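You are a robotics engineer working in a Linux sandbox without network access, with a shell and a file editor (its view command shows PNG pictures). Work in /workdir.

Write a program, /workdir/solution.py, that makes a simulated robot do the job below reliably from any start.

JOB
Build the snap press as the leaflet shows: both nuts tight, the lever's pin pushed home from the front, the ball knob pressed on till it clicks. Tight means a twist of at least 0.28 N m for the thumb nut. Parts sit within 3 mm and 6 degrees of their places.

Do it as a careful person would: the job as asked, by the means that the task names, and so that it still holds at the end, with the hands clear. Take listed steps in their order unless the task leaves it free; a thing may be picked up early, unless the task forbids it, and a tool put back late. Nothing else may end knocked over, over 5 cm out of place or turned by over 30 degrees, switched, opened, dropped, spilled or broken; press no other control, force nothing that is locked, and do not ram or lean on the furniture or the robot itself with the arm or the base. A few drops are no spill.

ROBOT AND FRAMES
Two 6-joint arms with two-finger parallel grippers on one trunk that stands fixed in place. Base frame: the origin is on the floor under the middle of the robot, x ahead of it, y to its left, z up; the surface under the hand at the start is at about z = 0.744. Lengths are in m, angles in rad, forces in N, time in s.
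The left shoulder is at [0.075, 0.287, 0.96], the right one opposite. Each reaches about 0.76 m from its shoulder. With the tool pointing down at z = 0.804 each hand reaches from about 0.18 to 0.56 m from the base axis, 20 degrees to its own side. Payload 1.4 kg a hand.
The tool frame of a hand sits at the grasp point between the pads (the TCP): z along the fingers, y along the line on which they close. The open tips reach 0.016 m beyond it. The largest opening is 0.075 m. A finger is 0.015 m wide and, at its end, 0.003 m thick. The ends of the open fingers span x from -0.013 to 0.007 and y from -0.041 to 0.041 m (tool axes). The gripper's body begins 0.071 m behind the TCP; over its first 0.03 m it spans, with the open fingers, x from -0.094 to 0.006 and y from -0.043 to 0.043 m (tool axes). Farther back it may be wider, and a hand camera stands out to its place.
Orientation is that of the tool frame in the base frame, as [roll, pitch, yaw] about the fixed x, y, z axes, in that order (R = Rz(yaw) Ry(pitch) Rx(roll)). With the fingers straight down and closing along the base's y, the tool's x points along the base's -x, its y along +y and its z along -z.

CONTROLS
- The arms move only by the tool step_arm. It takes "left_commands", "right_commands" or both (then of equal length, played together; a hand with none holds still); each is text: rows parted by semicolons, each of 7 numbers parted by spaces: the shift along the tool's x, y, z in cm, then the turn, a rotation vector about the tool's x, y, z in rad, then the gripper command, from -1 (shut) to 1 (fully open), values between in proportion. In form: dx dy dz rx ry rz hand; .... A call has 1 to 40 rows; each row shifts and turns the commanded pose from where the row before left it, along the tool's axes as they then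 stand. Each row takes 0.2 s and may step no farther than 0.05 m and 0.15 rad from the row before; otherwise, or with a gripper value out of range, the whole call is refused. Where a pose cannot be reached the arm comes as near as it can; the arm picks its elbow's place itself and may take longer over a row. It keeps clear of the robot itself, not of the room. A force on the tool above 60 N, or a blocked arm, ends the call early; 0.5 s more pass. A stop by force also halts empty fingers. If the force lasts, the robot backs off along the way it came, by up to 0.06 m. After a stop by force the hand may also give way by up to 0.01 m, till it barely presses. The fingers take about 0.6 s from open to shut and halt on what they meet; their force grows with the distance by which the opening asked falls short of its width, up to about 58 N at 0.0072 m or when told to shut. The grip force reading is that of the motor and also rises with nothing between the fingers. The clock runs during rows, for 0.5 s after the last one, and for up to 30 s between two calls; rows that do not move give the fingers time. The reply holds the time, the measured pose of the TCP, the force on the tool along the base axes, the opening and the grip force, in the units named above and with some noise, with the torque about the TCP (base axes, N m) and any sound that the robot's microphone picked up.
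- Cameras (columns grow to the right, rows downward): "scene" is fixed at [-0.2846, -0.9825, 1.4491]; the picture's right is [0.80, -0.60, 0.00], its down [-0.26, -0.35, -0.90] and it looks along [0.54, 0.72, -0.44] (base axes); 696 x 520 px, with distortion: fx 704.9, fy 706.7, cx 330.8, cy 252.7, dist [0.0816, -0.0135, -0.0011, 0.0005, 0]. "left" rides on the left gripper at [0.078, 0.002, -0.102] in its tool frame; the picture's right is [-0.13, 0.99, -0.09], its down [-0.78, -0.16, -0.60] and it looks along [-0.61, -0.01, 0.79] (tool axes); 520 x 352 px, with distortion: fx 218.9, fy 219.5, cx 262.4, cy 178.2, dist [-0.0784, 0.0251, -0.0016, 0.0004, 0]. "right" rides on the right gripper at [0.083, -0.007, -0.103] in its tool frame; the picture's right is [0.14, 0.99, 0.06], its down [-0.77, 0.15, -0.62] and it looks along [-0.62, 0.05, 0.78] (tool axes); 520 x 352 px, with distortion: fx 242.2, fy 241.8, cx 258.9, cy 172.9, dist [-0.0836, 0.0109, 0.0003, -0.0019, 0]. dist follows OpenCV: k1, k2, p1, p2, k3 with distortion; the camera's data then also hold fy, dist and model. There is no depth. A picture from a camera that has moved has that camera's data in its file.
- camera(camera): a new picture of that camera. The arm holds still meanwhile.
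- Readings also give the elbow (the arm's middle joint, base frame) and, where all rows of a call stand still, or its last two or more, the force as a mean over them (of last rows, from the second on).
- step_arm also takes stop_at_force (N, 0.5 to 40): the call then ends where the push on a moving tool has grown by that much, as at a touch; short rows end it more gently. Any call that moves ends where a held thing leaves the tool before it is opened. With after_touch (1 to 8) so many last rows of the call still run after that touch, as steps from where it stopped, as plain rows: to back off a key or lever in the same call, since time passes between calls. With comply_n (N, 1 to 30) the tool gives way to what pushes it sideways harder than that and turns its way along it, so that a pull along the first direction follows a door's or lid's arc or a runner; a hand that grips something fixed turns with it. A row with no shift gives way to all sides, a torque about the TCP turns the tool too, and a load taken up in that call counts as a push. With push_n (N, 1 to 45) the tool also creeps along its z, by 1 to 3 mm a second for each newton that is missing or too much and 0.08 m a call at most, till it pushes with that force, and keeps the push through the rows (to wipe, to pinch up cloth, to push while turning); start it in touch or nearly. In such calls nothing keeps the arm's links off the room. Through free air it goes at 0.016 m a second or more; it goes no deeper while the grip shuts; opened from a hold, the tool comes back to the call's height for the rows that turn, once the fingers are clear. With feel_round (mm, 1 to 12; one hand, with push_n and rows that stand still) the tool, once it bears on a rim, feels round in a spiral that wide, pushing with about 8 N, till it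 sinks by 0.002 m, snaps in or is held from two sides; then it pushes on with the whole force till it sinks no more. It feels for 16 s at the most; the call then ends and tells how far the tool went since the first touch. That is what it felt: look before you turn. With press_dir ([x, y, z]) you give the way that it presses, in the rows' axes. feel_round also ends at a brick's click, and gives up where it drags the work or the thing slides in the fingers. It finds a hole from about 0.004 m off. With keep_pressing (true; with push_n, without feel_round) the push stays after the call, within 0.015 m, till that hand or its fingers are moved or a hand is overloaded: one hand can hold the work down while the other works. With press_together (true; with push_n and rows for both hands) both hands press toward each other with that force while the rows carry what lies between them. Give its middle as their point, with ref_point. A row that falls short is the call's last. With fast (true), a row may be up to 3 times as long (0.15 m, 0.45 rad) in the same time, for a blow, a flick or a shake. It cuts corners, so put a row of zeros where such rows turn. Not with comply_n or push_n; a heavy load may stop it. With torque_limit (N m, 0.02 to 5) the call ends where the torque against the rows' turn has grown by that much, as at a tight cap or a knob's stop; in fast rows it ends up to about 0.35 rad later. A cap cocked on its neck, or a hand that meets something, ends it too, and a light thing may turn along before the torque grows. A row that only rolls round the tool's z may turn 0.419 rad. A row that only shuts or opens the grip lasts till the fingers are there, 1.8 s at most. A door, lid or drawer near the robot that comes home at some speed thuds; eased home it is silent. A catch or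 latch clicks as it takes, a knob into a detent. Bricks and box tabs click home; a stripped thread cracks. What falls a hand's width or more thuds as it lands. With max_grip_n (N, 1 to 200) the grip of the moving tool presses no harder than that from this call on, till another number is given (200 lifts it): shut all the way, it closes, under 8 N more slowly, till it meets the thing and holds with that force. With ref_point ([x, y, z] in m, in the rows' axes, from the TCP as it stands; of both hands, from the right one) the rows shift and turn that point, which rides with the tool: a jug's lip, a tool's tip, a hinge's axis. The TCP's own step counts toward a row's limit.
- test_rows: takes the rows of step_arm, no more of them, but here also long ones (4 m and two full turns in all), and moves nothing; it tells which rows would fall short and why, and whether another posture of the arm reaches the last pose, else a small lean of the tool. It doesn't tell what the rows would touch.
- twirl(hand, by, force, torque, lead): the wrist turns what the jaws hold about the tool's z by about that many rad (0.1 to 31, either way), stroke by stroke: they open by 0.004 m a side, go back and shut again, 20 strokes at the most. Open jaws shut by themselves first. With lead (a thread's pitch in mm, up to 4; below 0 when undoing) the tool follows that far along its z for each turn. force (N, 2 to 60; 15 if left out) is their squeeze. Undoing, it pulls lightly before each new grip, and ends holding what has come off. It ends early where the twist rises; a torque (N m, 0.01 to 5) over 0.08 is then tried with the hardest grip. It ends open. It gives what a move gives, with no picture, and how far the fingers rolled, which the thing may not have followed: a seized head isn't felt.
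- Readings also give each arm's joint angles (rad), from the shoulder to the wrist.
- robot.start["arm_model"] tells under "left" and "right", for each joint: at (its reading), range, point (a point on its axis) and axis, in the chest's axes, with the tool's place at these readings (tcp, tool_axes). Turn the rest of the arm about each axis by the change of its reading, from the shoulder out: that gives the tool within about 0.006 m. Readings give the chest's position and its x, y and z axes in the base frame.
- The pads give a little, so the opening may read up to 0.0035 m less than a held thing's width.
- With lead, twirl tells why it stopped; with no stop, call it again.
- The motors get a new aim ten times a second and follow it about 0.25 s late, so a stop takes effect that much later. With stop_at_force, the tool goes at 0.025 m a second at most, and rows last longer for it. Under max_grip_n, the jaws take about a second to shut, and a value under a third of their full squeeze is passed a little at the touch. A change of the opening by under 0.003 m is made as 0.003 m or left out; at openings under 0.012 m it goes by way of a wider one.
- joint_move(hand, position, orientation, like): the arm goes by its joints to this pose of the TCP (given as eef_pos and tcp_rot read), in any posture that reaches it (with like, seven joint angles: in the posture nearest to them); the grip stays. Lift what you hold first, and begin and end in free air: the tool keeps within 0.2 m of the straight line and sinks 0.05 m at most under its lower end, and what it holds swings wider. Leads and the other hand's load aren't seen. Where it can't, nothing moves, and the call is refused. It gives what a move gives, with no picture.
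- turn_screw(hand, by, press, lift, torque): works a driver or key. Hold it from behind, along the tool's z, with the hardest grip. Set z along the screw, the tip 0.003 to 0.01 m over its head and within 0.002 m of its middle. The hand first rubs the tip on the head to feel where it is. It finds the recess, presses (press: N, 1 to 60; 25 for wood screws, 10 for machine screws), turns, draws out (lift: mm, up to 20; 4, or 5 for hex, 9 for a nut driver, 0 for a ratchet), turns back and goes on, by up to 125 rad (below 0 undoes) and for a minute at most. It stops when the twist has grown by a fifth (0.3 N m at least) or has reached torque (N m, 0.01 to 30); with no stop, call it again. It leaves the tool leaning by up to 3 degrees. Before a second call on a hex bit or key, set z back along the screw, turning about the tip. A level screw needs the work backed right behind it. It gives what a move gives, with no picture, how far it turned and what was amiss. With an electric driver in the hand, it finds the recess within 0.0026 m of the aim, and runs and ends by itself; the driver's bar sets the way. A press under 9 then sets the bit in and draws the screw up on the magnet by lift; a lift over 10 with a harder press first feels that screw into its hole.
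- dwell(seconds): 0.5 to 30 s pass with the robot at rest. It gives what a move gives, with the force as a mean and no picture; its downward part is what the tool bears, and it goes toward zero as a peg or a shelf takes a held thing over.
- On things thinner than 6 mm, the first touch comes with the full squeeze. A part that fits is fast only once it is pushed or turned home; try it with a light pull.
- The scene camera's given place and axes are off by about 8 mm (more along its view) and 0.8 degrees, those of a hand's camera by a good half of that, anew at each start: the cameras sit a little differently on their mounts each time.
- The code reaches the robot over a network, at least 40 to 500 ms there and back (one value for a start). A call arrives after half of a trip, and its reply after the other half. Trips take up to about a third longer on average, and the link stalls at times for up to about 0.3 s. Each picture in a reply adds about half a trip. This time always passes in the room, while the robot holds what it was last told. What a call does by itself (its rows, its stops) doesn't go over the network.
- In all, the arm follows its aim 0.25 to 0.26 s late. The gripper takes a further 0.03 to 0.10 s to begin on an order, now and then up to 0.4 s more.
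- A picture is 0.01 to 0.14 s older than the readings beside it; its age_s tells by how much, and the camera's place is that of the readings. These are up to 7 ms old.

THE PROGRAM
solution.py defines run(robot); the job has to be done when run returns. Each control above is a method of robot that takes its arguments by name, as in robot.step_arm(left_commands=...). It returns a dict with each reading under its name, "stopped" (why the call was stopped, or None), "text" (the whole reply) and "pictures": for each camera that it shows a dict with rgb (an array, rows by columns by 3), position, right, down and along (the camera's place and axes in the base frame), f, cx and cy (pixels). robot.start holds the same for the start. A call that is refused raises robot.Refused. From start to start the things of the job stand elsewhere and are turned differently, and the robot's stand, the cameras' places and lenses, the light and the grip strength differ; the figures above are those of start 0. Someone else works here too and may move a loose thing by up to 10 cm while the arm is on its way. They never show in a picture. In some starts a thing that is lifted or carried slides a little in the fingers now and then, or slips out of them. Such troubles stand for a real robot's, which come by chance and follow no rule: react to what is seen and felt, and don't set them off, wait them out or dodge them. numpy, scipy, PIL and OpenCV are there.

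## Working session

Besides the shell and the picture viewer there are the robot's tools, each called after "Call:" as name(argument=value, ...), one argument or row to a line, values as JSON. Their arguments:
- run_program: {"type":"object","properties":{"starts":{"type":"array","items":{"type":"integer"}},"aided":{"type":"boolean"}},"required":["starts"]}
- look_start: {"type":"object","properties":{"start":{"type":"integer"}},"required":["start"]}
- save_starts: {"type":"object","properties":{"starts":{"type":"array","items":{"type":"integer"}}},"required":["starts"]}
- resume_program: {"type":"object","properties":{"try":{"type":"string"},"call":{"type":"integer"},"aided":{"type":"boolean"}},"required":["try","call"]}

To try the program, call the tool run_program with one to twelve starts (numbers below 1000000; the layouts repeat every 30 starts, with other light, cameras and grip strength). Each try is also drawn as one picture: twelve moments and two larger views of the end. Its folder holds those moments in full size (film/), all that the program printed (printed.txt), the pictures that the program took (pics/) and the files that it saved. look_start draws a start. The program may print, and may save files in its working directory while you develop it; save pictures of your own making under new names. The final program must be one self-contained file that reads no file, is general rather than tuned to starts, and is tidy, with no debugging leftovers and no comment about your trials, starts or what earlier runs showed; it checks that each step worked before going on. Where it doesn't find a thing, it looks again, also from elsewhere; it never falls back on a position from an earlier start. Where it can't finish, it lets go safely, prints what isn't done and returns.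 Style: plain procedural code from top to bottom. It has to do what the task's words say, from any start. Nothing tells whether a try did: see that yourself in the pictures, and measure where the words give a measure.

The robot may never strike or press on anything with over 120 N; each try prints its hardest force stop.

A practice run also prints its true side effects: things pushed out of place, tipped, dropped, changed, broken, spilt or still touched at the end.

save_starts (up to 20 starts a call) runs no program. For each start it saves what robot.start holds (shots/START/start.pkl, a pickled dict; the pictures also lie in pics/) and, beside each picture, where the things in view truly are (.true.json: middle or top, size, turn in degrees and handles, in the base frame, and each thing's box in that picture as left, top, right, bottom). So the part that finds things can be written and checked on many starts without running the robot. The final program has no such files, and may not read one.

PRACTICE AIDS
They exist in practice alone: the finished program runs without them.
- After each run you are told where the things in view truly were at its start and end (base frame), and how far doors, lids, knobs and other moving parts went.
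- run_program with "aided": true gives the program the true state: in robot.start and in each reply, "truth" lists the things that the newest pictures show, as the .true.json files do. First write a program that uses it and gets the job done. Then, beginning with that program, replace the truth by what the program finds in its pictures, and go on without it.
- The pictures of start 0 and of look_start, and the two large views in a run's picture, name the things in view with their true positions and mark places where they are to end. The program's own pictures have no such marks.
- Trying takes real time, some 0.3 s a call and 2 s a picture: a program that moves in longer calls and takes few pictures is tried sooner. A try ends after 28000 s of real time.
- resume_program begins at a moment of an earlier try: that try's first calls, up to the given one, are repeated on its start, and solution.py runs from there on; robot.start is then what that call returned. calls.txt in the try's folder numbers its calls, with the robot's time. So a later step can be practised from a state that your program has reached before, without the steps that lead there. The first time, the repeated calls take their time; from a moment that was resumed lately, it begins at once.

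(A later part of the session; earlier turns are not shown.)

```bash
cd /workdir; cat src/g_clear.py src/h_grasps.py
```

```text
# ---------------------------------------------------------------- keeping clear
# The arm is a set of beads (x, y, z, radius), each in the frame of its link.


def beads(radius, xs, ys, zs):
    return np.transpose(grid(xs, ys, zs, radius)) * MM


FINGER_BEADS = np.vstack([beads(radius, np.linspace(far, near, count), 0.85 * radius, z) for z, far, near, radius, count in (
    (14, -4, 4, 2, 3), (10, -8, 4.5, 2.3, 3), (5, -12, 4, 2.8, 4), (-1, -16, 3.5, 3.3, 4), (-8, -21, 3, 4, 4),
    (-17, -26, 2, 5.5, 4), (-29, -32, 1, 8, 3), (-45, -40, -1, 12, 3), (-64, -82, -3, 13, 4))])
PALM_BEADS = np.vstack([beads(24, (-76, -44, -12), (-27, 0, 27), -84), beads(34, -44, 0, (-120, -150, -180))])
WRIST_BEADS = np.vstack([beads(44, 0, 0, 0), beads(36, (30, 74), 0, 40), beads(36, 74, 0, 64)])
FOREARM_BEADS = np.vstack([beads(55, 0, 0, 0), beads(40, np.linspace(40, 200, 5), 0, 60)])
TRUNK = [solid for piece in (box((-200, 140), (-460, 460), (780, 895)), *[rod(58, (-70, 60), at / MM) for at in FOOT.values()])
         for solid in piece[0]]
TABLE_FRONT, WALL_BEHIND, WALL_LEFT = -0.19, 0.3, 0.495
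FAR = 0.04
PARKED = {hand: joints_for(hand, shift(0.3, FOOT[hand][1] - 0.04, 1.03) @ pointing(-10)) for hand in HANDS}


def gripper_beads(hand, opening):
    """Centres in the tool's frame for each opening, and radii."""
    camera = apply(arms[hand]['mount'], -0.012 * EZ[None])[0]
    stalk = np.c_[np.linspace((-0.01, 0, -0.125), camera, 5), (0.012, 0.012, 0.012, 0.012, 0.021)]
    every = np.vstack([FINGER_BEADS, FINGER_BEADS * (1, -1, 1, 1), PALM_BEADS, stalk])
    side = np.repeat((0.5, -0.5, 0), (len(FINGER_BEADS), len(FINGER_BEADS), len(PALM_BEADS) + len(stalk)))
    return every[:, :3] + np.outer(opening, side)[..., None] * EY, every[:, 3]


def thing_beads(name, frames):
    rim = things[name]['shape']['rim'] * things[name]['size'] * MM
    return apply(frames, rim[:, :3]), rim[:, 3]


def held_by(hand):
    return [name for name, thing in things.items() if thing['hand'] == hand]


def arm_beads(hand, joints, opening, without=()):
    frames = joint_frames(hand, joints + arms[hand]['to_joints'] @ arms[hand]['errors'])
    forearm, wrist, tool = [nudged(frames[k], foot_error(hand, frames[k])) for k in (2, 3, 6)]
    centres, radii = gripper_beads(hand, opening)
    groups = [(apply(tool, centres), radii), (apply(wrist, WRIST_BEADS[:, :3]), WRIST_BEADS[:, 3]),
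              (apply(forearm, FOREARM_BEADS[:, :3]), FOREARM_BEADS[:, 3])]
    groups += [thing_beads(name, tool @ things[name]['frame']) for name in held_by(hand) if name not in without]
    return np.concatenate([group[0] for group in groups], 1), np.hstack([group[1] for group in groups])


def gaps_to_room(centres, radii, without=(), floor=True):
    """How far beads are from the table, the walls, the trunk and the things."""
    points, radii = centres.reshape(-1, 3), np.broadcast_to(radii, centres.shape[:-1]).ravel()
    x, y, z = apply(inverse(frame_of('base')), points).T
    gaps = np.minimum(z if floor else 1, np.minimum(WALL_BEHIND - x, WALL_LEFT - y))
    x, y, z = points.T.copy()
    near = x < 0.18 + radii
    gaps[near] = np.minimum(gaps[near], distance_to(TRUNK, points[near] / MM) * MM)
    for name in present():
        if name not in without and not things[name]['hand']:
            form, frame, size = things[name]['shape'], frame_of(name), things[name]['size'] * MM
            corners = apply(frame, np.transpose(grid(*zip(form['low'], form['high']))) * size)
            low, high = corners.min(0) - FAR, corners.max(0) + FAR
            near = (y + radii > low[1]) & (y - radii < high[1]) & (x + radii > low[0]) & (x - radii < high[0]) & (z - radii < high[2])
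            if near.any():
                gaps[near] = np.minimum(gaps[near], distance_to(form['solids'], apply(inverse(frame), points[near]) / size) * size)
    return np.minimum(gaps - radii, FAR).reshape(centres.shape[:-1])


def gaps_of(hand, joints, opening, without=(), beside=None):
    """The gap and the radius of each bead in each posture; beside are the other arm's postures."""
    centres, radii = arm_beads(hand, joints, opening, without)
    gaps, other = gaps_to_room(centres, radii, without), arms[OTHER[hand]]
    others, sizes = arm_beads(OTHER[hand], other['joints'][None] if beside is None else beside, other['width'], without)
    others, sizes = others.reshape(-1, 3), np.tile(sizes, len(others))
    near = ((centres > others.min(0) - 0.1) & (centres < others.max(0) + 0.1)).all(-1)
    apart = np.ones(gaps.shape)
    apart[near] = np.hstack([(cdist(part, others) - 1.3 * sizes).min(1) for part in np.array_split(centres[near], near.sum() // 5000 + 1)])
    return np.minimum(gaps, apart - 1.3 * radii), radii


def within_reach(joints):
    joints = np.clip(joints, LOWEST + 0.05, HIGHEST - 0.05)
    bend = np.maximum(STRETCHED + 0.4 - joints[..., 2:3], 0)
    return joints + bend * (0, -0.5, 1, -0.5, 0, 0)


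def between(start, end, stride):
    count = int(np.max(np.abs(end - start) / stride)) + 1
    return start + np.outer(np.arange(1, count + 1) / count, end - start)


def through(stops, stride):
    return np.vstack([between(a, b, stride) for a, b in zip(stops, stops[1:])])


def free_way(hand, goal):
    """Postures between which the joints can move straight, from the present one to the goal; or None."""
    arm = arms[hand]
    ends = np.array([arm['joints'], goal])
    tools, opening = tool_at(hand, ends), max(arm['width'], arm['opening'])
    needed = np.minimum(gaps_of(hand, ends, opening)[0].min(1), 0.012) - 0.001
    best, lowest = None, np.inf
    for attempt in range(400):
        if attempt >= 30 and lowest < 1000:
            break
        daring = min(attempt / 60, 1)
        lifts = np.c_[RANDOM.normal(size=(2, 2)) * 0.06 * daring, RANDOM.uniform(0, 0.16, 2) * (attempt > 0)]
        stops = within_reach(joints_for(hand, pose(lifts) @ tools) + RANDOM.normal(size=(2, 6)) * (0, 0, 0, 0.3, 0.3, 0.3) * daring)
        stops = np.vstack([ends[0], stops, ends[1]]) if attempt else ends
        path = through(stops, STRIDE / 4)
        gaps = gaps_of(hand, path, opening)[0].min(1)
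        from_ends = (np.abs(path[:, None] - ends) / STRIDE).max(2)
        lack = (np.minimum((needed + 0.004 * from_ends).min(1), 0.011) - gaps).max()
        cost = len(path) + 12 * ((1 - gaps / FAR) ** 2).sum() + (lack > 0) * 1000 * (1 + lack / MM)
        if cost < lowest and lack < 0.005:
            best, lowest = stops, cost
    return best


# ---------------------------------------------------------------- grasps

PAD = 0.01
ROUND = turn(EZ, np.arange(0, 360, 15))
TWO_WAYS = turn(EZ, [0, 180])
# For each kind: the turns that leave it as it is, and its pinches as (point in mm, closing axis, width, cost).
PINCHES = {
    'die table': (TWO_WAYS, [((0, y, 10), EX, 52, abs(y) / 60) for y in (0, 14, -14, 28, -28)]
                  + [((x, 28.2, z), EY, 27.5, z / 16) for x, z in ((0, 10.5), (3.5, 12), (-3.5, 12))]),
    'lower die': (ROUND, [((0, 0, 9.5), EX, 22, 0), ((0, 0, 5), EX, 22, 0.5), ((0, 0, 12), EX, 22, 0.5)]),
    'fence': (TWO_WAYS, [((0, y, 23), EX, 16, abs(y) / 60) for y in (0, 16, -16, 32, -32)]
              + [((0, y, 13.5), EZ, 27, 0.5) for y in (0, 25)]),
    'spring': (ROUND, [((0, 0, 36), EX, 20.4, 0), ((0, 0, 43), EX, 20.4, 0.3)]),
    'guide bar': (TWO_WAYS, [((0, y, z), EX, 30, abs(y) / 60 + z / 30) for y in (0, 20, -20, 40, -40) for z in (4, 10)]),
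    'ram': (ROUND, [((0, 0, 42), EX, 12, 0), ((0, 0, 54), EX, 12, 0.3), ((0, 3, 36), EX, 12, 0.6)]),
    'head': (pose()[None], [((0, y, z), EX, 30, abs(y + 5) / 60 + z / 60) for y in (-45, -25, -5, 15, 35) for z in (4, 10)]
             + [((0, -25, 46), EX, 24, 0.2)] + [((x, -25, 51), EY, 24, 0.2 + abs(x) / 20) for x in (0, 6, -6)]
             + [((0, y, 7), EZ, 14, 0.6) for y in (10, 30)]),
    'nut': (ROUND, [((0, 0, 10), EX, 28, 0)]),
    'lever': (turn(EY, [0, 180]), [((0, y, 0), axis, width, abs(y - 62) / 80) for y in (45, 62, 80, 98) for axis, width in ((EX, 10), (EZ, 18))]),
    'pin': (ROUND, [((0, 0, 9.5), EX, 17.5, 0), ((0, 0, 12.5), EX, 17.5, 0.5)]),
    'knob': (ROUND, [((0, 0, 11.5), EX, 33.2, 0), ((0, 0, 14), EX, 33.2, 0.4)]),
}
# For each part, in the leaflet's order: what it sits on, its place there, and the heights over
# that place (mm) at which it has to find an opening on its way down.
SEATS = {
    'die table': ('base', shift(z=17), (14,)),
    'lower die': ('base', shift(z=31), (13,)),
    'fence': ('base', shift(39, 0, 17), (18,)),
    'spring 1': ('base', shift(0, 70, 17), (110, 85)),
    'spring 2': ('base', shift(0, -70, 17), (110, 85)),
    'guide bar': ('base', shift(z=67), (60, 35)),
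    'ram': ('guide bar', shift(z=12), (26,)),
    'head': ('base', shift(z=102), (39, 25)),
    'nut 1': ('base', shift(0, 70, 116), (11,)),
    'nut 2': ('base', shift(0, -70, 116), (11,)),
    'lever': ('head', pose(PIVOT), (20,)),
    'pin': ('head', pose(PIVOT) @ shift(x=-12) @ turn(EY, -90), (27,)),
    'knob': ('lever', shift(y=138) @ turn(EX, -90), (20,)),
}
ON_PEGS = {'lower die': 13, 'ram': 26, 'pin': 27, 'spring': 6, 'nut': 6}
NEVER_STAND = {'lower die': 68, 'ram': 94, 'pin': 90}
HINGE_HANDS = {'lever': 'left', 'pin': 'right'}
JAW_PLAY = 0.005
SKEWS = (0, 10, -10, 20, -20, 30, -30, 45, -45, 55, -55)


def fingers_clear(name, hand, tools, openings):
    """How far the open gripper keeps from a thing at these poses in its frame."""
    size = things[name]['size'] * MM
    centres, radii = gripper_beads(hand, openings)
    return (distance_to(things[name]['shape']['solids'], apply(tools, centres) / size) * size - radii).min(1)


def grasps_of(name, hand):
    """Tool poses in the thing's frame, with their widths and costs."""
    size = things[name]['size'] * MM
    symmetries, pinches = PINCHES[kind_of(name)]
    which, flip, tilt = grid(range(len(pinches)), (0,) if symmetries is ROUND else (0, 180), np.arange(0, 360, 7.5))
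    points, axes, widths, costs = [np.array(column, float)[which] for column in zip(*pinches)]
    tools = pose(points * size, np.cross(EY, axes) * np.pi / 2) @ turn(EZ, flip) @ turn(EY, tilt) @ shift(z=-PAD)
    free = fingers_clear(name, hand, tools, widths * size + 2 * JAW_PLAY) > 0.001
    return tools[free], widths[free] * size, costs[free]


def backed_off(tools, distance):
    return pose(distance * unit(0.5 * EZ - tools[..., :3, 2])) @ tools


def postures_meanwhile(hand, name):
    """Where an arm is while the other handles a thing: parked, or at the seat of what it holds itself."""
    for held in set(held_by(hand)) - {name}:
        return joints_wanted(hand, over_seat(held, np.outer((0, 0.03), EZ)))
    return PARKED[hand][None]


def cost_of(name, hand, tools, openings, lifts):
    """How hard it is to reach tool poses with open fingers, and to raise the thing by lifts from there."""
    ease = np.minimum((0.3 - tools[:, 2, 2]) * 5, 1)
    beside = postures_meanwhile(OTHER[hand], name)
    stages = [tools, backed_off(tools, 0.035), pose(lifts) @ tools]
    possible = np.flatnonzero(ease > 0)
    for stage in stages:
        ease[possible] = np.minimum(ease[possible], room_to_move(joints_wanted(hand, stage[possible])) / 0.15)
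        possible = np.flatnonzero(ease > 0)
    for stage in stages:
        for part in np.array_split(possible, len(possible) // 1500 + 1) if len(possible) else ():
            gaps, radii = gaps_of(hand, joints_wanted(hand, stage[part]), openings[part], [name], beside)
            ease[part] = np.minimum(ease[part], (gaps / np.minimum(radii, 0.015)).min(1))
        possible = np.flatnonzero(ease > 0)
    facing = (tools[:, :2, 0] * unit(tools[:, :2, 3] - FOOT[hand][:2])).sum(1)
    return np.where(ease > 0, 0.5 / np.maximum(ease, 0.01) - 0.5 + 0.6 * (1 + tools[:, 2, 2]) + 0.1 * (1 + facing), np.inf)


def costs_at(name, hand, frames, rise, grasps, widths):
    """The cost of each grasp with the thing at each frame, and the tool poses that go with it."""
    tools = (frames[:, None] @ PINCHES[kind_of(name)][0])[:, None] @ grasps[:, None]
    openings = np.broadcast_to(widths[:, None] + 2 * JAW_PLAY, tools.shape[:3])
    costs = cost_of(name, hand, tools.reshape(-1, 4, 4), openings.ravel(), rise).reshape(tools.shape[:3])
    return costs.min(2), np.take_along_axis(tools, costs.argmin(2)[..., None, None, None], 2)[:, :, 0]


def seat_of(name):
    return placed(*SEATS[name][:2])


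def leading_end(name):
    return scaled(shift(z=things[name]['shape']['low'][2]), things[name]['size'])


def offset_of(name):
    """How far the leading end of a part is from its place, in the seat's axes."""
    return (inverse(seat_of(name) @ leading_end(name)) @ frame_of(name) @ leading_end(name))[:3, 3]


def is_engaged(name):
    """Whether a part has entered the opening that leads to its seat."""
    offset = offset_of(name)
    return length(offset[:2]) < 0.008 and -0.01 < offset[2] < SEATS[name][2][0] * MM and frame_of(name)[:3, 2] @ seat_of(name)[:3, 2] > 0.95


def costs_at_seat(name, hand, grasps, widths):
    seat = seat_of(name)
    costs, tools = costs_at(name, hand, seat[None], seat[:3, 2] * (SEATS[name][2][0] + 10) * MM, grasps, widths)
    return costs[0] + (0 if HINGE_HANDS.get(name, hand) == hand else np.inf), tools[0]


def lift_for(name):
    return EZ * (ON_PEGS.get(kind_of(name), 0) + 15) * MM * (not is_engaged(name))


def resting_places(name):
    """Frames in which the thing could be set down on a free part of the table."""
    kind, thing = kind_of(name), things[name]
    count = len(PINCHES[kind][0])
    x, y = grid(np.arange(-0.14, 0.15, 0.02), np.arange(-0.46, 0.45, 0.02))
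    x, y = x + RANDOM.uniform(-0.01, 0.01, len(x)), y + RANDOM.uniform(-0.01, 0.01, len(x))
    up, yaws = frame_of(name)[2, :3], turn(EZ, np.arange(0, 360, 30))
    if kind in NEVER_STAND:
        stances = list(yaws @ turn(EX, NEVER_STAND[kind]))
    else:
        stances = list(yaws[:12 if kind == 'lever' else -(-12 // count)])
        stances += list(yaws @ turn(EY, -90 * np.sign(up[0]))) * bool(abs(up[0]) > 0.8 and count < 3)
    places = []
    for rest in np.array(stances) @ pose(-thing['shape']['middle'] * MM):
        frames = frame_of('base') @ shift(x, y, -thing_beads(name, rest)[0][:, 2].min()) @ rest
        centres, radii = thing_beads(name, frames)
        room = np.minimum(gaps_to_room(centres, radii, [name], floor=False), apply(inverse(frame_of('base')), centres)[..., 0] - TABLE_FRONT).min(1)
        reach = np.sort([length(frames[:, :2, 3] - at[:2]) for at in FOOT.values()], 0)
        merit = np.where(room > 0.012, 8 * room - np.abs(reach[0] - 0.38) - 0.5 * np.abs(reach[1] - 0.38), -1)
        places += list(frames[best_apart(merit, np.c_[x, y] / 0.06, 8 if len(stances) == 1 else 3)])
    return np.array(places).reshape(-1, 4, 4)


def onward_costs(name, regrasp, aside=False):
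    """For each hand its grasps, their widths and what it costs to reach the seat with them; also
    resting places and what it costs to reach the seat from these."""
    options, places = {}, resting_places(name) if regrasp else np.zeros((0, 4, 4))
    for hand in HANDS:
        grasps, widths, costs = grasps_of(name, hand)
        if set(held_by(hand)) <= {name}:
            options[hand] = dict(grasps=grasps, widths=widths, own=costs, onward=2 * (costs + costs_at_seat(name, hand, grasps, widths)[0]))
    from_place = np.full(len(places), np.inf)
    if len(places):
        at_place = {hand: costs_at(name, hand, places, 0.02 * EZ, option['grasps'], option['widths'])[0] for hand, option in options.items()}
        for toll in (0, 0, np.inf if aside else 0):
            from_place = 2 + np.min([(at_place[hand] + option['onward']).min(1) for hand, option in options.items()], 0)
            for hand, option in options.items():
                option['onward'] = np.minimum(option['onward'] + toll, option['own'] + (at_place[hand] + from_place[:, None]).min(0))
    return options, places, from_place


def first_hold(name, hand, option, skews):
    """A hand's best hold on a thing where it lies. Fingers that come askew turn the thing into line as they shut."""
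    frame, symmetries = frame_of(name), PINCHES[kind_of(name)][0]
    which, turned, skew = grid(range(len(option['grasps'])), range(len(symmetries)), skews)
    grasps, widths = symmetries[turned] @ option['grasps'][which], option['widths'][which]
    tools = nudged(frame @ grasps @ shift(z=PAD), np.outer(skew * DEG, np.eye(6)[5])) @ shift(z=-PAD)
    openings = np.minimum((widths + 2 * JAW_PLAY + 0.02 * np.abs(np.sin(skew * DEG))) / np.cos(skew * DEG), OPEN)
    costs = cost_of(name, hand, tools, openings, lift_for(name)) + option['onward'][which] + np.abs(skew) / 10
    for best in np.argsort(costs):
        entry = inverse(frame) @ tools[best]
        swung = gaps_to_room(*thing_beads(name, np.array([frame, tools[best] @ inverse(grasps[best])])), [name], floor=False).min(1)
        if not skew[best] or fingers_clear(name, hand, entry, openings[best]) > 0.0015 and swung[1] > min(swung[0], 0.002):
            return dict(cost=costs[best], hand=hand, grasp=grasps[best], width=widths[best], entry=entry, opening=openings[best])


def choose_grasp(name, aside=False):
    """The hold that best begins a thing's way to its seat; aside, that way leads by a resting place."""
    for regrasp in (aside, True):
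        options = onward_costs(name, regrasp, aside)[0]
        skews = SKEWS if regrasp and name in ('die table', 'fence') else (0,)
        hold = min((first_hold(name, hand, option, skews) for hand, option in options.items()), key=lambda hold: hold['cost'])
        if hold['cost'] < 3 or regrasp:
            return hold
```

```bash
cd /workdir; cat src/i_looking.py src/j_handling.py
```

```text
# ---------------------------------------------------------------- looking

ROUGH = ('leaflet', 'parts board', 'other board')
VIEWS = {'left': ((-0.07, 0.17, 0), (-0.05, 0.31, 0), (0.04, 0.33, 20)), 'right': ((-0.05, -0.22, 0), (0.04, -0.31, 20), (-0.03, -0.42, 8))}


def go(hand, joints):
    stops = free_way(hand, joints)
    if stops is None:
        raise Trouble('the %s arm finds no free way' % hand)
    if not follow(hand, through(stops, STRIDE)):
        raise Trouble('the %s arm was stopped' % hand)


def park(hand):
    if np.abs(arms[hand]['joints'] - PARKED[hand]).max() > 0.1 and not any(map(is_engaged, held_by(hand))):
        go(hand, PARKED[hand])


def look(hand, names=None):
    """Takes a picture and fits things to it."""
    shot = develop(hand, state['robot'].camera(camera=hand)['pictures'][hand])
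    if not held_by(hand):
        fit_fingers(shot)
    refit([shot], names)
    return shot


def refit(shots, names=None):
    now = state['readings']
    for shot in shots:
        take_readings(shot['readings'])
        shot['grippers'] = gripper_solids('left') + gripper_solids('right')
        shot['camera'] = camera_frame(shot['hand'])
        for name in present() if names is None else names:
            if kind_of(name) not in ROUGH and shot['seen'].get(name, 0) <= 0.4:
                if (fit_thing(shot, name) or 1) <= 0.4 and name == 'base':
                    slots = arms[shot['hand']]['slots'][PLAY]
                    state['spread'][slots, slots] += np.square([0.003] + [0.002] * 3 + [0.008] * 3)
                    fit_thing(shot, name)
    take_readings(now)


def viewpoint(hand, points, nearest, unlike=(), beside=None, without=()):
    """A posture from which the camera sees the points well, and from another side than the cameras in unlike."""
    arm, centre, count = arms[hand], points.mean(0), 2500
    tools = pointing(*RANDOM.uniform((-110, -10, -60), (110, 70, 60), (count, 3)).T)
    distances = nearest + RANDOM.uniform(0, 0.4, count) ** 2
    rays = unit(RANDOM.uniform((-0.7, -0.45, 1), (0.7, -0.1, 1), (count, 3))) * distances[:, None]
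    tools = pose(centre) @ tools @ pose(-apply(arm['mount'], rays))
    joints, eyes = joints_wanted(hand, tools), (tools @ arm['mount'])[:, :3, 3]
    merit = (room_to_move(joints) > 0.08) / distances / (6 + length(joints - arm['joints']))
    for camera in unlike:
        merit *= length(np.cross(unit(eyes - centre), unit(camera[:3, 3] - centre)))
    merit[merit > 0] *= ramp(gaps_of(hand, joints[merit > 0], arm['opening'], beside=beside)[0].min(1), 0.018, 0.03)
    best = np.argsort(-merit)[:40]
    bodies = all_bodies(without) + gripper_solids(OTHER[hand])
    merit = merit[best] * [0.1 + np.mean(depth_behind(eyes[k], points, bodies, 2) < 0.003) for k in best]
    return joints[best[merit.argmax()]] if merit.max() > 0 else None


def look_from(hand, x, y, pitch):
    """A view from high up, given from the middle of the base."""
    place = np.maximum(frame_of('base')[:2, 3] + (x, y), (0.25, -1))
    heading = np.arctan2(*(place - FOOT[hand][:2])[::-1]) / DEG
    go(hand, within_reach(joints_for(hand, shift(*place, table_height() + 0.2) @ pointing(heading / 3, pitch))))
    return look(hand)


def meet_base(hand):
    """Looks for the base from the start, then from further places."""
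    side, shots = np.sign(FOOT[hand][1]), []
    arms[hand]['opening'] = OPEN
    for x, y in ((0.31, 0.11), (0.36, 0.1), (0.33, 0.17), (0.27, 0.1), (0.38, 0.13)):
        goal = joints_for(hand, shift(x, 0.03 + side * y, 0.98) @ pointing(-side * 15, 12))
        follow(hand, between(arms[hand]['joints'], goal, STRIDE))
        shots.append(look(hand, []))
        if len(shots) > 1 and find_base(hand, shots[-2:]):
            refit(shots)
            return shots
    raise Trouble('the base is not to be seen')


def home_of(name):
    """Where to search for a part that stands in the rack or on the peg board."""
    board, height = ('peg board', 24) if kind_of(name) in ('spring', 'nut') else ('rack', 36)
    middle = frame_of(board)[:2, 3] - frame_of('base')[:2, 3]
    half = np.abs(frame_of(board)[:2, 1]) * (SHAPES[board]['high'][1] - 22) * MM + 0.005
    return dict(low=middle - half, high=middle + half, height=height, yaws=[0])


def survey():
    left, right = meet_base('left'), meet_base('right')
    ahead = (-6, -2, 2, 6)
    left += [look_from('left', *view) for view in VIEWS['left']]
    right += [look_from('right', *view) for view in VIEWS['right']]
    refit(left + right)
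    find('leaflet 1', left + right, (0.06, -0.12), (0.18, 0.06), yaws=ahead)
    find('leaflet 2', right, (0, -0.76), (0.2, -0.62), yaws=ahead)
    for name in ('spring 1', 'spring 2'):
        find(name, right, (-0.14, -0.45), (0.06, -0.1), height=24, yaws=[0])
    middle = (frame_of('spring 1') + frame_of('spring 2'))[:2, 3] / 2 - frame_of('base')[:2, 3]
    find('peg board', right, middle - (0.02, 0.05), middle + (0.02, 0.05))
    find('rack', right, (-0.02, -0.4), (0.15, -0.15))
    for name in ('nut 1', 'nut 2', 'lower die', 'ram', 'pin'):
        find(name, right, **home_of(name))
    find('parts board', left, (-0.15, 0.12), (0.1, 0.42))
    find('other board', right, (-0.18, -0.65), (0.08, -0.38))
    refit(left + right)
    for name in ('head', 'guide bar', 'lever', 'die table'):
        find(name, left, (-0.2, -0.1 * (name == 'head')), (0.3, 0.5))
        confirm(name, left)
    for name in ('fence', 'knob'):
        find(name, right, (-0.2, -0.55), (0.3, 0))
        confirm(name, right)


def stands_free(name):
    points = apply(frame_of(name), things[name]['shape']['inside'] * things[name]['size'] * MM)
    return np.mean(gaps_to_room(points, 0, [name, 'parts board']) > 0) > 0.6


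def confirm(name, shots):
    """Whether the pictures show a thing where it is believed to be; if not, it counts as lost."""
    for shot in shots:
        shot['seen'].pop(name, None)
    refit(shots, [name])
    shares = [shot['seen'][name] for shot in shots if name in shot['seen']]
    things[name]['lost'] = not shares or max(shares) + np.mean(shares) < 0.88 or not (is_engaged(name) or stands_free(name))
    print('confirm', name, np.round(shares, 2), rel(name).round(1))
    return not things[name]['lost']


def find_in_seat(name, shots):
    """Looks whether a part is in its seat or on the way down to it."""
    support, place, mouths = SEATS[name]
    places = place @ shift(z=np.arange(-1, mouths[0], 0.5))
    things[name]['lost'] = True
    for shot in shots:
        prepare_search(shot, things[name]['shape']['colour'])
    merit = likeness(kind_of(name), shots, placed(support, places), things[name]['size'], 1.3, 300)
    believe_on(name, support, places[merit.argmax()], np.abs(in_axes_of(place).T @ doubt_of(0.5, 1.5, 2, 1)))
    return confirm(name, shots)


def find_near(name, shots, spot, reach):
    """Keeps the best of several searches round a spot."""
    middle, found = spot[:2] - frame_of('base')[:2, 3], []
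    searches = [dict(low=middle - reach, high=middle + reach, tumbled=k > 1) for k in range(5)]
    for options in searches + [home_of(name)] * (kind_of(name) in ON_PEGS):
        merit = find(name, shots, **options) * (0.9 if options.get('tumbled') else 1)
        found.append((merit * stands_free(name), dict(things[name]), state['spread'].copy()))
    merit, thing, state['spread'] = max(found, key=lambda entry: entry[0])
    things[name].update(thing, lost=merit < 0.07)
    print('find_near', name, np.round([entry[0] for entry in found], 2), frame_of(name)[:3, 3], frame_of(name)[2, :3])
    return name in present() and confirm(name, shots)


def seek(name):
    """Finds a part that is not where it was thought to be: from nearby, else all over the table."""
    spot, shots = np.r_[frame_of(name)[:2, 3], table_height() + 0.03], []
    free = sorted((hand for hand in HANDS if not held_by(hand)), key=lambda hand: length(spot - FOOT[hand]))
    at_seat = length((frame_of(name) - seat_of(name))[:2, 3]) < 0.04 and things[SEATS[name][0]]['built']
    park(OTHER[free[0]])
    for distance in (0.18, 0.2, 0.25, 0.3):
        arms[free[0]]['opening'] = OPEN
        view = viewpoint(free[0], (seat_of(name)[:3, 3] if at_seat else spot)[None], distance, [shot['camera'] for shot in shots[-2:]])
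        if view is not None:
            go(free[0], view)
            shots.append(look(free[0]))
            if len(shots) > 1 and (at_seat and find_in_seat(name, shots) or find_near(name, shots, spot, 0.65 * distance)):
                return
    for hand in free:
        park(OTHER[hand])
        shots += [look_from(hand, *view) for view in VIEWS[hand]]
        if find_near(name, shots[-5:], frame_of('base')[:3, 3] + (0.05, 0.8 * FOOT[hand][1], 0), np.array([0.25, 0.33])):
            return
    things[name]['frame'] = pose(spot)


# ---------------------------------------------------------------- taking and setting down

DRAWN_BY = {'die table': [(0, 0, 10)], 'fence': [(0, 28, 27), (0, -28, 27)]}


def approach(name, hand, grasp, opening):
    """Brings the fingers to a thing, looking on the way whether it is still there."""
    arm = arms[hand]
    park(OTHER[hand])
    for distance, wider, least in ((0.09, 0.02, 0.4), (0.035, 0, 0.35), (0.005, 0, 0.25)):
        arm['opening'] = min(opening + wider, OPEN)
        tool = backed_off(frame_of(name) @ grasp, distance)
        if distance > 0.01:
            go(hand, within_reach(joints_wanted(hand, tool)) if distance > 0.05 else joints_wanted(hand, tool))
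        else:
            glide(hand, backed_off(tool, 0.017), 0.006)
            glide(hand, tool, 0.006)
        if look(hand)['seen'].get(name, 1) <= least:
            things[name]['lost'] = True
            glide(hand, backed_off(arm['tool'], max(0.035 - distance, 0)), 0.008)
            raise Trouble('the %s is not where it was' % name)
    for _ in range(3):
        if length((frame_of(name) @ grasp - arm['tool'])[:3, 3]) > 0.002:
            glide(hand, frame_of(name) @ grasp, 0.003)


def withdraw(hand, opening):
    set_jaws(hand, opening)
    glide(hand, backed_off(arms[hand]['tool'], 0.035), 0.008)


def grip(name, hold):
    hand, grasp, width = hold['hand'], hold['grasp'], hold['width']
    arm, thing = arms[hand], things[name]
    set_jaws(hand, 0)
    print('grip', name, hand, 'w %.1f %.1f s %.3f' % (width * 1000, arm['width'] * 1000, things[name]['size']), ((frame_of(name) @ hold['entry'] - arm['tool'])[:3, 3] * 1000).round(1))
    if not -0.004 < arm['width'] - width < 0.002:
        withdraw(hand, hold['opening'])
        thing['lost'] = True
        raise Trouble('the fingers missed the ' + name)
    if name == 'die table' and abs(arm['width'] - 0.052 * thing['size']) < 0.002:
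        fuse(slopes_of(name)[6:], np.log([(arm['width'] + 0.00085) / 0.052 / thing['size']]), 0.002)
    slopes = tool_slopes(hand, frame_of(name)[:3, 3])
    slopes[:6], slopes[6] = 0, slopes_of(name)[6]
    miss = difference(inverse(arm['tool']) @ frame_of(name) @ hold['entry'], pose()) * (1, 0, 1, 0, 1, 0)
    believe(name, arm['tool'] @ nudged(pose(), miss) @ inverse(grasp), thing['size'], slopes, np.array([1, 0.4, 1, 10, 20, 10, 0]) * MM, hand)


def watch(name, hands):
    """Looks how a held thing sits in the fingers and by the press."""
    built = [other for other in SEATS if things[other]['built']]
    loosen(name, doubt_of(0.05, 0.05, 0.1, 0.1))
    for hand in hands:
        shot = look(hand, ['base'] + built[-4:] + [name])
        for slide in (0.003, 0.008):
            if shot['seen'].get(name, 1) <= 0.4 and hand == things[name]['hand']:
                loosen(name, slide * np.array([1, 0.1, 1, 4, 25, 4, 0]))
                refit([shot], [name])
                print('slid?', name, shot['seen'][name])


def pick_up(name, hold):
    hand = hold['hand']
    print('pick', name, hand, round(hold['cost'], 1), 'skew %.0f' % (length(difference(hold['entry'], hold['grasp'])[3:]) / DEG))
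    if np.isinf(hold['cost']):
        raise Trouble('no grasp reaches the ' + name)
    approach(name, hand, hold['entry'], hold['opening'])
    lift, things[name]['taken from'] = lift_for(name), frame_of(name)
    grip(name, hold)
    glide(hand, pose(lift) @ arms[hand]['tool'], 0.005, np.zeros(6))
    watch(name, [hand])


def let_go(name):
    """Opens the hand and draws it back; gives its picture from there."""
    hand = things[name]['hand']
    believe(name, frame_of(name), things[name]['size'], slopes_of(name), doubt_of(1, 1, 1.5, 1.5))
    glide(hand, arms[hand]['tool'], load=np.zeros(6))
    withdraw(hand, arms[hand]['width'] + 2 * JAW_PLAY)
    return look(hand, [other for other in present() if other != name])


def put_down(name, frame):
    hand = things[name]['hand']
    go(hand, joints_wanted(hand, tool_for(name, shift(z=0.02) @ frame)))
    watch(name, [hand])
    for height in (0.008, -0.003):
        glide(hand, tool_for(name, shift(z=height) @ frame), 0.004, np.zeros(6))
    shot = let_go(name)
    believe(name, frame, things[name]['size'], slopes_of('base', frame[:3, 3]), doubt_of(3, 0.5, 1, 3))
    confirm(name, [shot])


def tool_for(name, frame):
    return frame @ inverse(things[name]['frame'])


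def set_aside(name, limit=np.inf):
    """Sets a held part down where it is best taken up again, unless that costs more than a limit."""
    hand, choices = things[name]['hand'], [(1000, things[name]['taken from'])]
    for enough in (4, 5, 7, 10, 30):
        _, places, onward = onward_costs(name, True)
        costs, tools = costs_at(name, hand, places, 0.02 * EZ, inverse(things[name]['frame'])[None], np.array([arms[hand]['width']]))
        choices += zip(costs[:, 0] + np.minimum(onward, 100), tools[:, 0] @ things[name]['frame'])
        cost, frame = min(choices, key=lambda choice: choice[0])
        if cost < enough:
            break
    print('aside', name, round(cost, 1))
    if cost < limit:
        put_down(name, frame)
    return cost < limit


def ready_for_seat(name, good):
    """Whether the held thing can reach its seat; if not, it is set down for a better grasp."""
    hand = things[name]['hand']
    (cost,), (tool,) = costs_at_seat(name, hand, inverse(things[name]['frame'])[None], np.array([arms[hand]['width']]))
    print('carry', name, round(cost, 1))
    if cost > good and set_aside(name, 2 * cost):
        return False
    things[name]['frame'] = inverse(tool) @ seat_of(name)
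    return True


def draw_near(name):
    """Draws a part that no grasp reaches towards the robot, with the shut fingertips in one of its holes."""
    frame, count = frame_of(name), 4000
    hand = min(HANDS, key=lambda hand: length(frame[:3, 3] - FOOT[hand]))
    outward = unit((frame[:3, 3] - FOOT[hand]) * (1, 1, 0))
    yaws, pitches, rolls, swerves, spans = RANDOM.uniform((-50, 15, -100, -70, 0.02), (50, 70, 100, 70, 0.08), (count, 5)).T
    holes = apply(frame, np.array(DRAWN_BY[name]) * things[name]['size'] * MM)
    tools = pointing(np.arctan2(outward[1], outward[0]) / DEG + yaws, pitches, rolls)
    tools = pose(RANDOM.choice(holes, count)) @ tools @ shift(-0.005 * np.cos(rolls * DEG), 0, -0.016)
    pulls = apply(turn(EZ, swerves), -outward[None])[:, 0] * spans[:, None]
    costs = cost_of(name, hand, tools, np.zeros(count), pulls) + np.abs(rolls) / 100 + 40 * pulls @ outward
    costs += 100 * np.abs(pulls @ frame[:3, 0]) * (name == 'fence')
    room = [gaps_to_room(*thing_beads(name, pose(pulls * part) @ frame), [name], floor=False).min(1) for part in (0, 0.5, 1)]
    costs[np.minimum(*room[1:]) < np.minimum(room[0], 0.008)] = np.inf
    best = costs.argmin()
    print('draw', name, round(costs[best], 1), np.round([yaws[best], pitches[best], rolls[best]]), (pulls[best] * 1000).round())
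    if np.isfinite(costs[best]):
        approach(name, hand, inverse(frame) @ shift(z=0.006) @ tools[best], 0)
        start = frame_of(name) @ inverse(frame) @ tools[best]
        for part in (0, 0.5, 1):
            glide(hand, pose(part * pulls[best]) @ start, 0.004, torques_for(hand, start[:3, 3], -2.5 * EZ))
        glide(hand, shift(z=0.03) @ arms[hand]['tool'], 0.006, np.zeros(6))
        things[name].update(frame=pose(pulls[best]) @ frame, lost=True)


def gap_between(name, frames, other):
    (centres, radii), size = thing_beads(name, frames), things[other]['size'] * MM
    return (distance_to(things[other]['shape']['solids'], apply(inverse(frame_of(other)), centres) / size) * size - radii).min()


def clear_around(name, margin):
    """Sets aside the parts that lie on the base, or nearer than a margin to the way by which a part is lifted."""
    for other in SEATS:
        if other != name and other in present() and not things[other]['built'] and not things[other]['hand'] and not is_engaged(other):
            lifted = shift(z=np.arange(4, 21, 4) * MM) @ frame_of(name)
            on_base = gap_between(other, shift(z=-0.005) @ frame_of(other), 'base') < -0.0015
            if on_base or gap_between(name, lifted, other) < margin and kind_of(other) not in ON_PEGS:
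                hold = hold_for(other, aside=True)
                if hold['cost'] < 30:
                    pick_up(other, hold)
                    set_aside(other)


def hold_for(name, aside=False):
    """Finds a good hold on a part; failing that, looks closer, makes room round the part and draws it nearer."""
    for remedy in range(6):
        if things[name]['lost'] or remedy == 1:
            seek(name)
        if things[name]['lost']:
            raise Trouble('the %s is not to be seen' % name)
        if not aside and not is_engaged(name):
            clear_around(name, 0.04 if remedy == 2 else -0.001)
        hold = choose_grasp(name, aside)
        if hold['cost'] < (8 if remedy < 4 and name in DRAWN_BY else 30):
            break
        if 2 <= remedy < 5 and name in DRAWN_BY:
            draw_near(name)
    return hold


def take(name):
    """Gets a part into a hand in such a way that it can go to its seat."""
    for good in (2.5, 4, 7, 12, 30):
        if not things[name]['hand']:
            pick_up(name, hold_for(name))
        if is_engaged(name) or ready_for_seat(name, good):
            return
    raise Trouble('the %s does not come to hand' % name)
```

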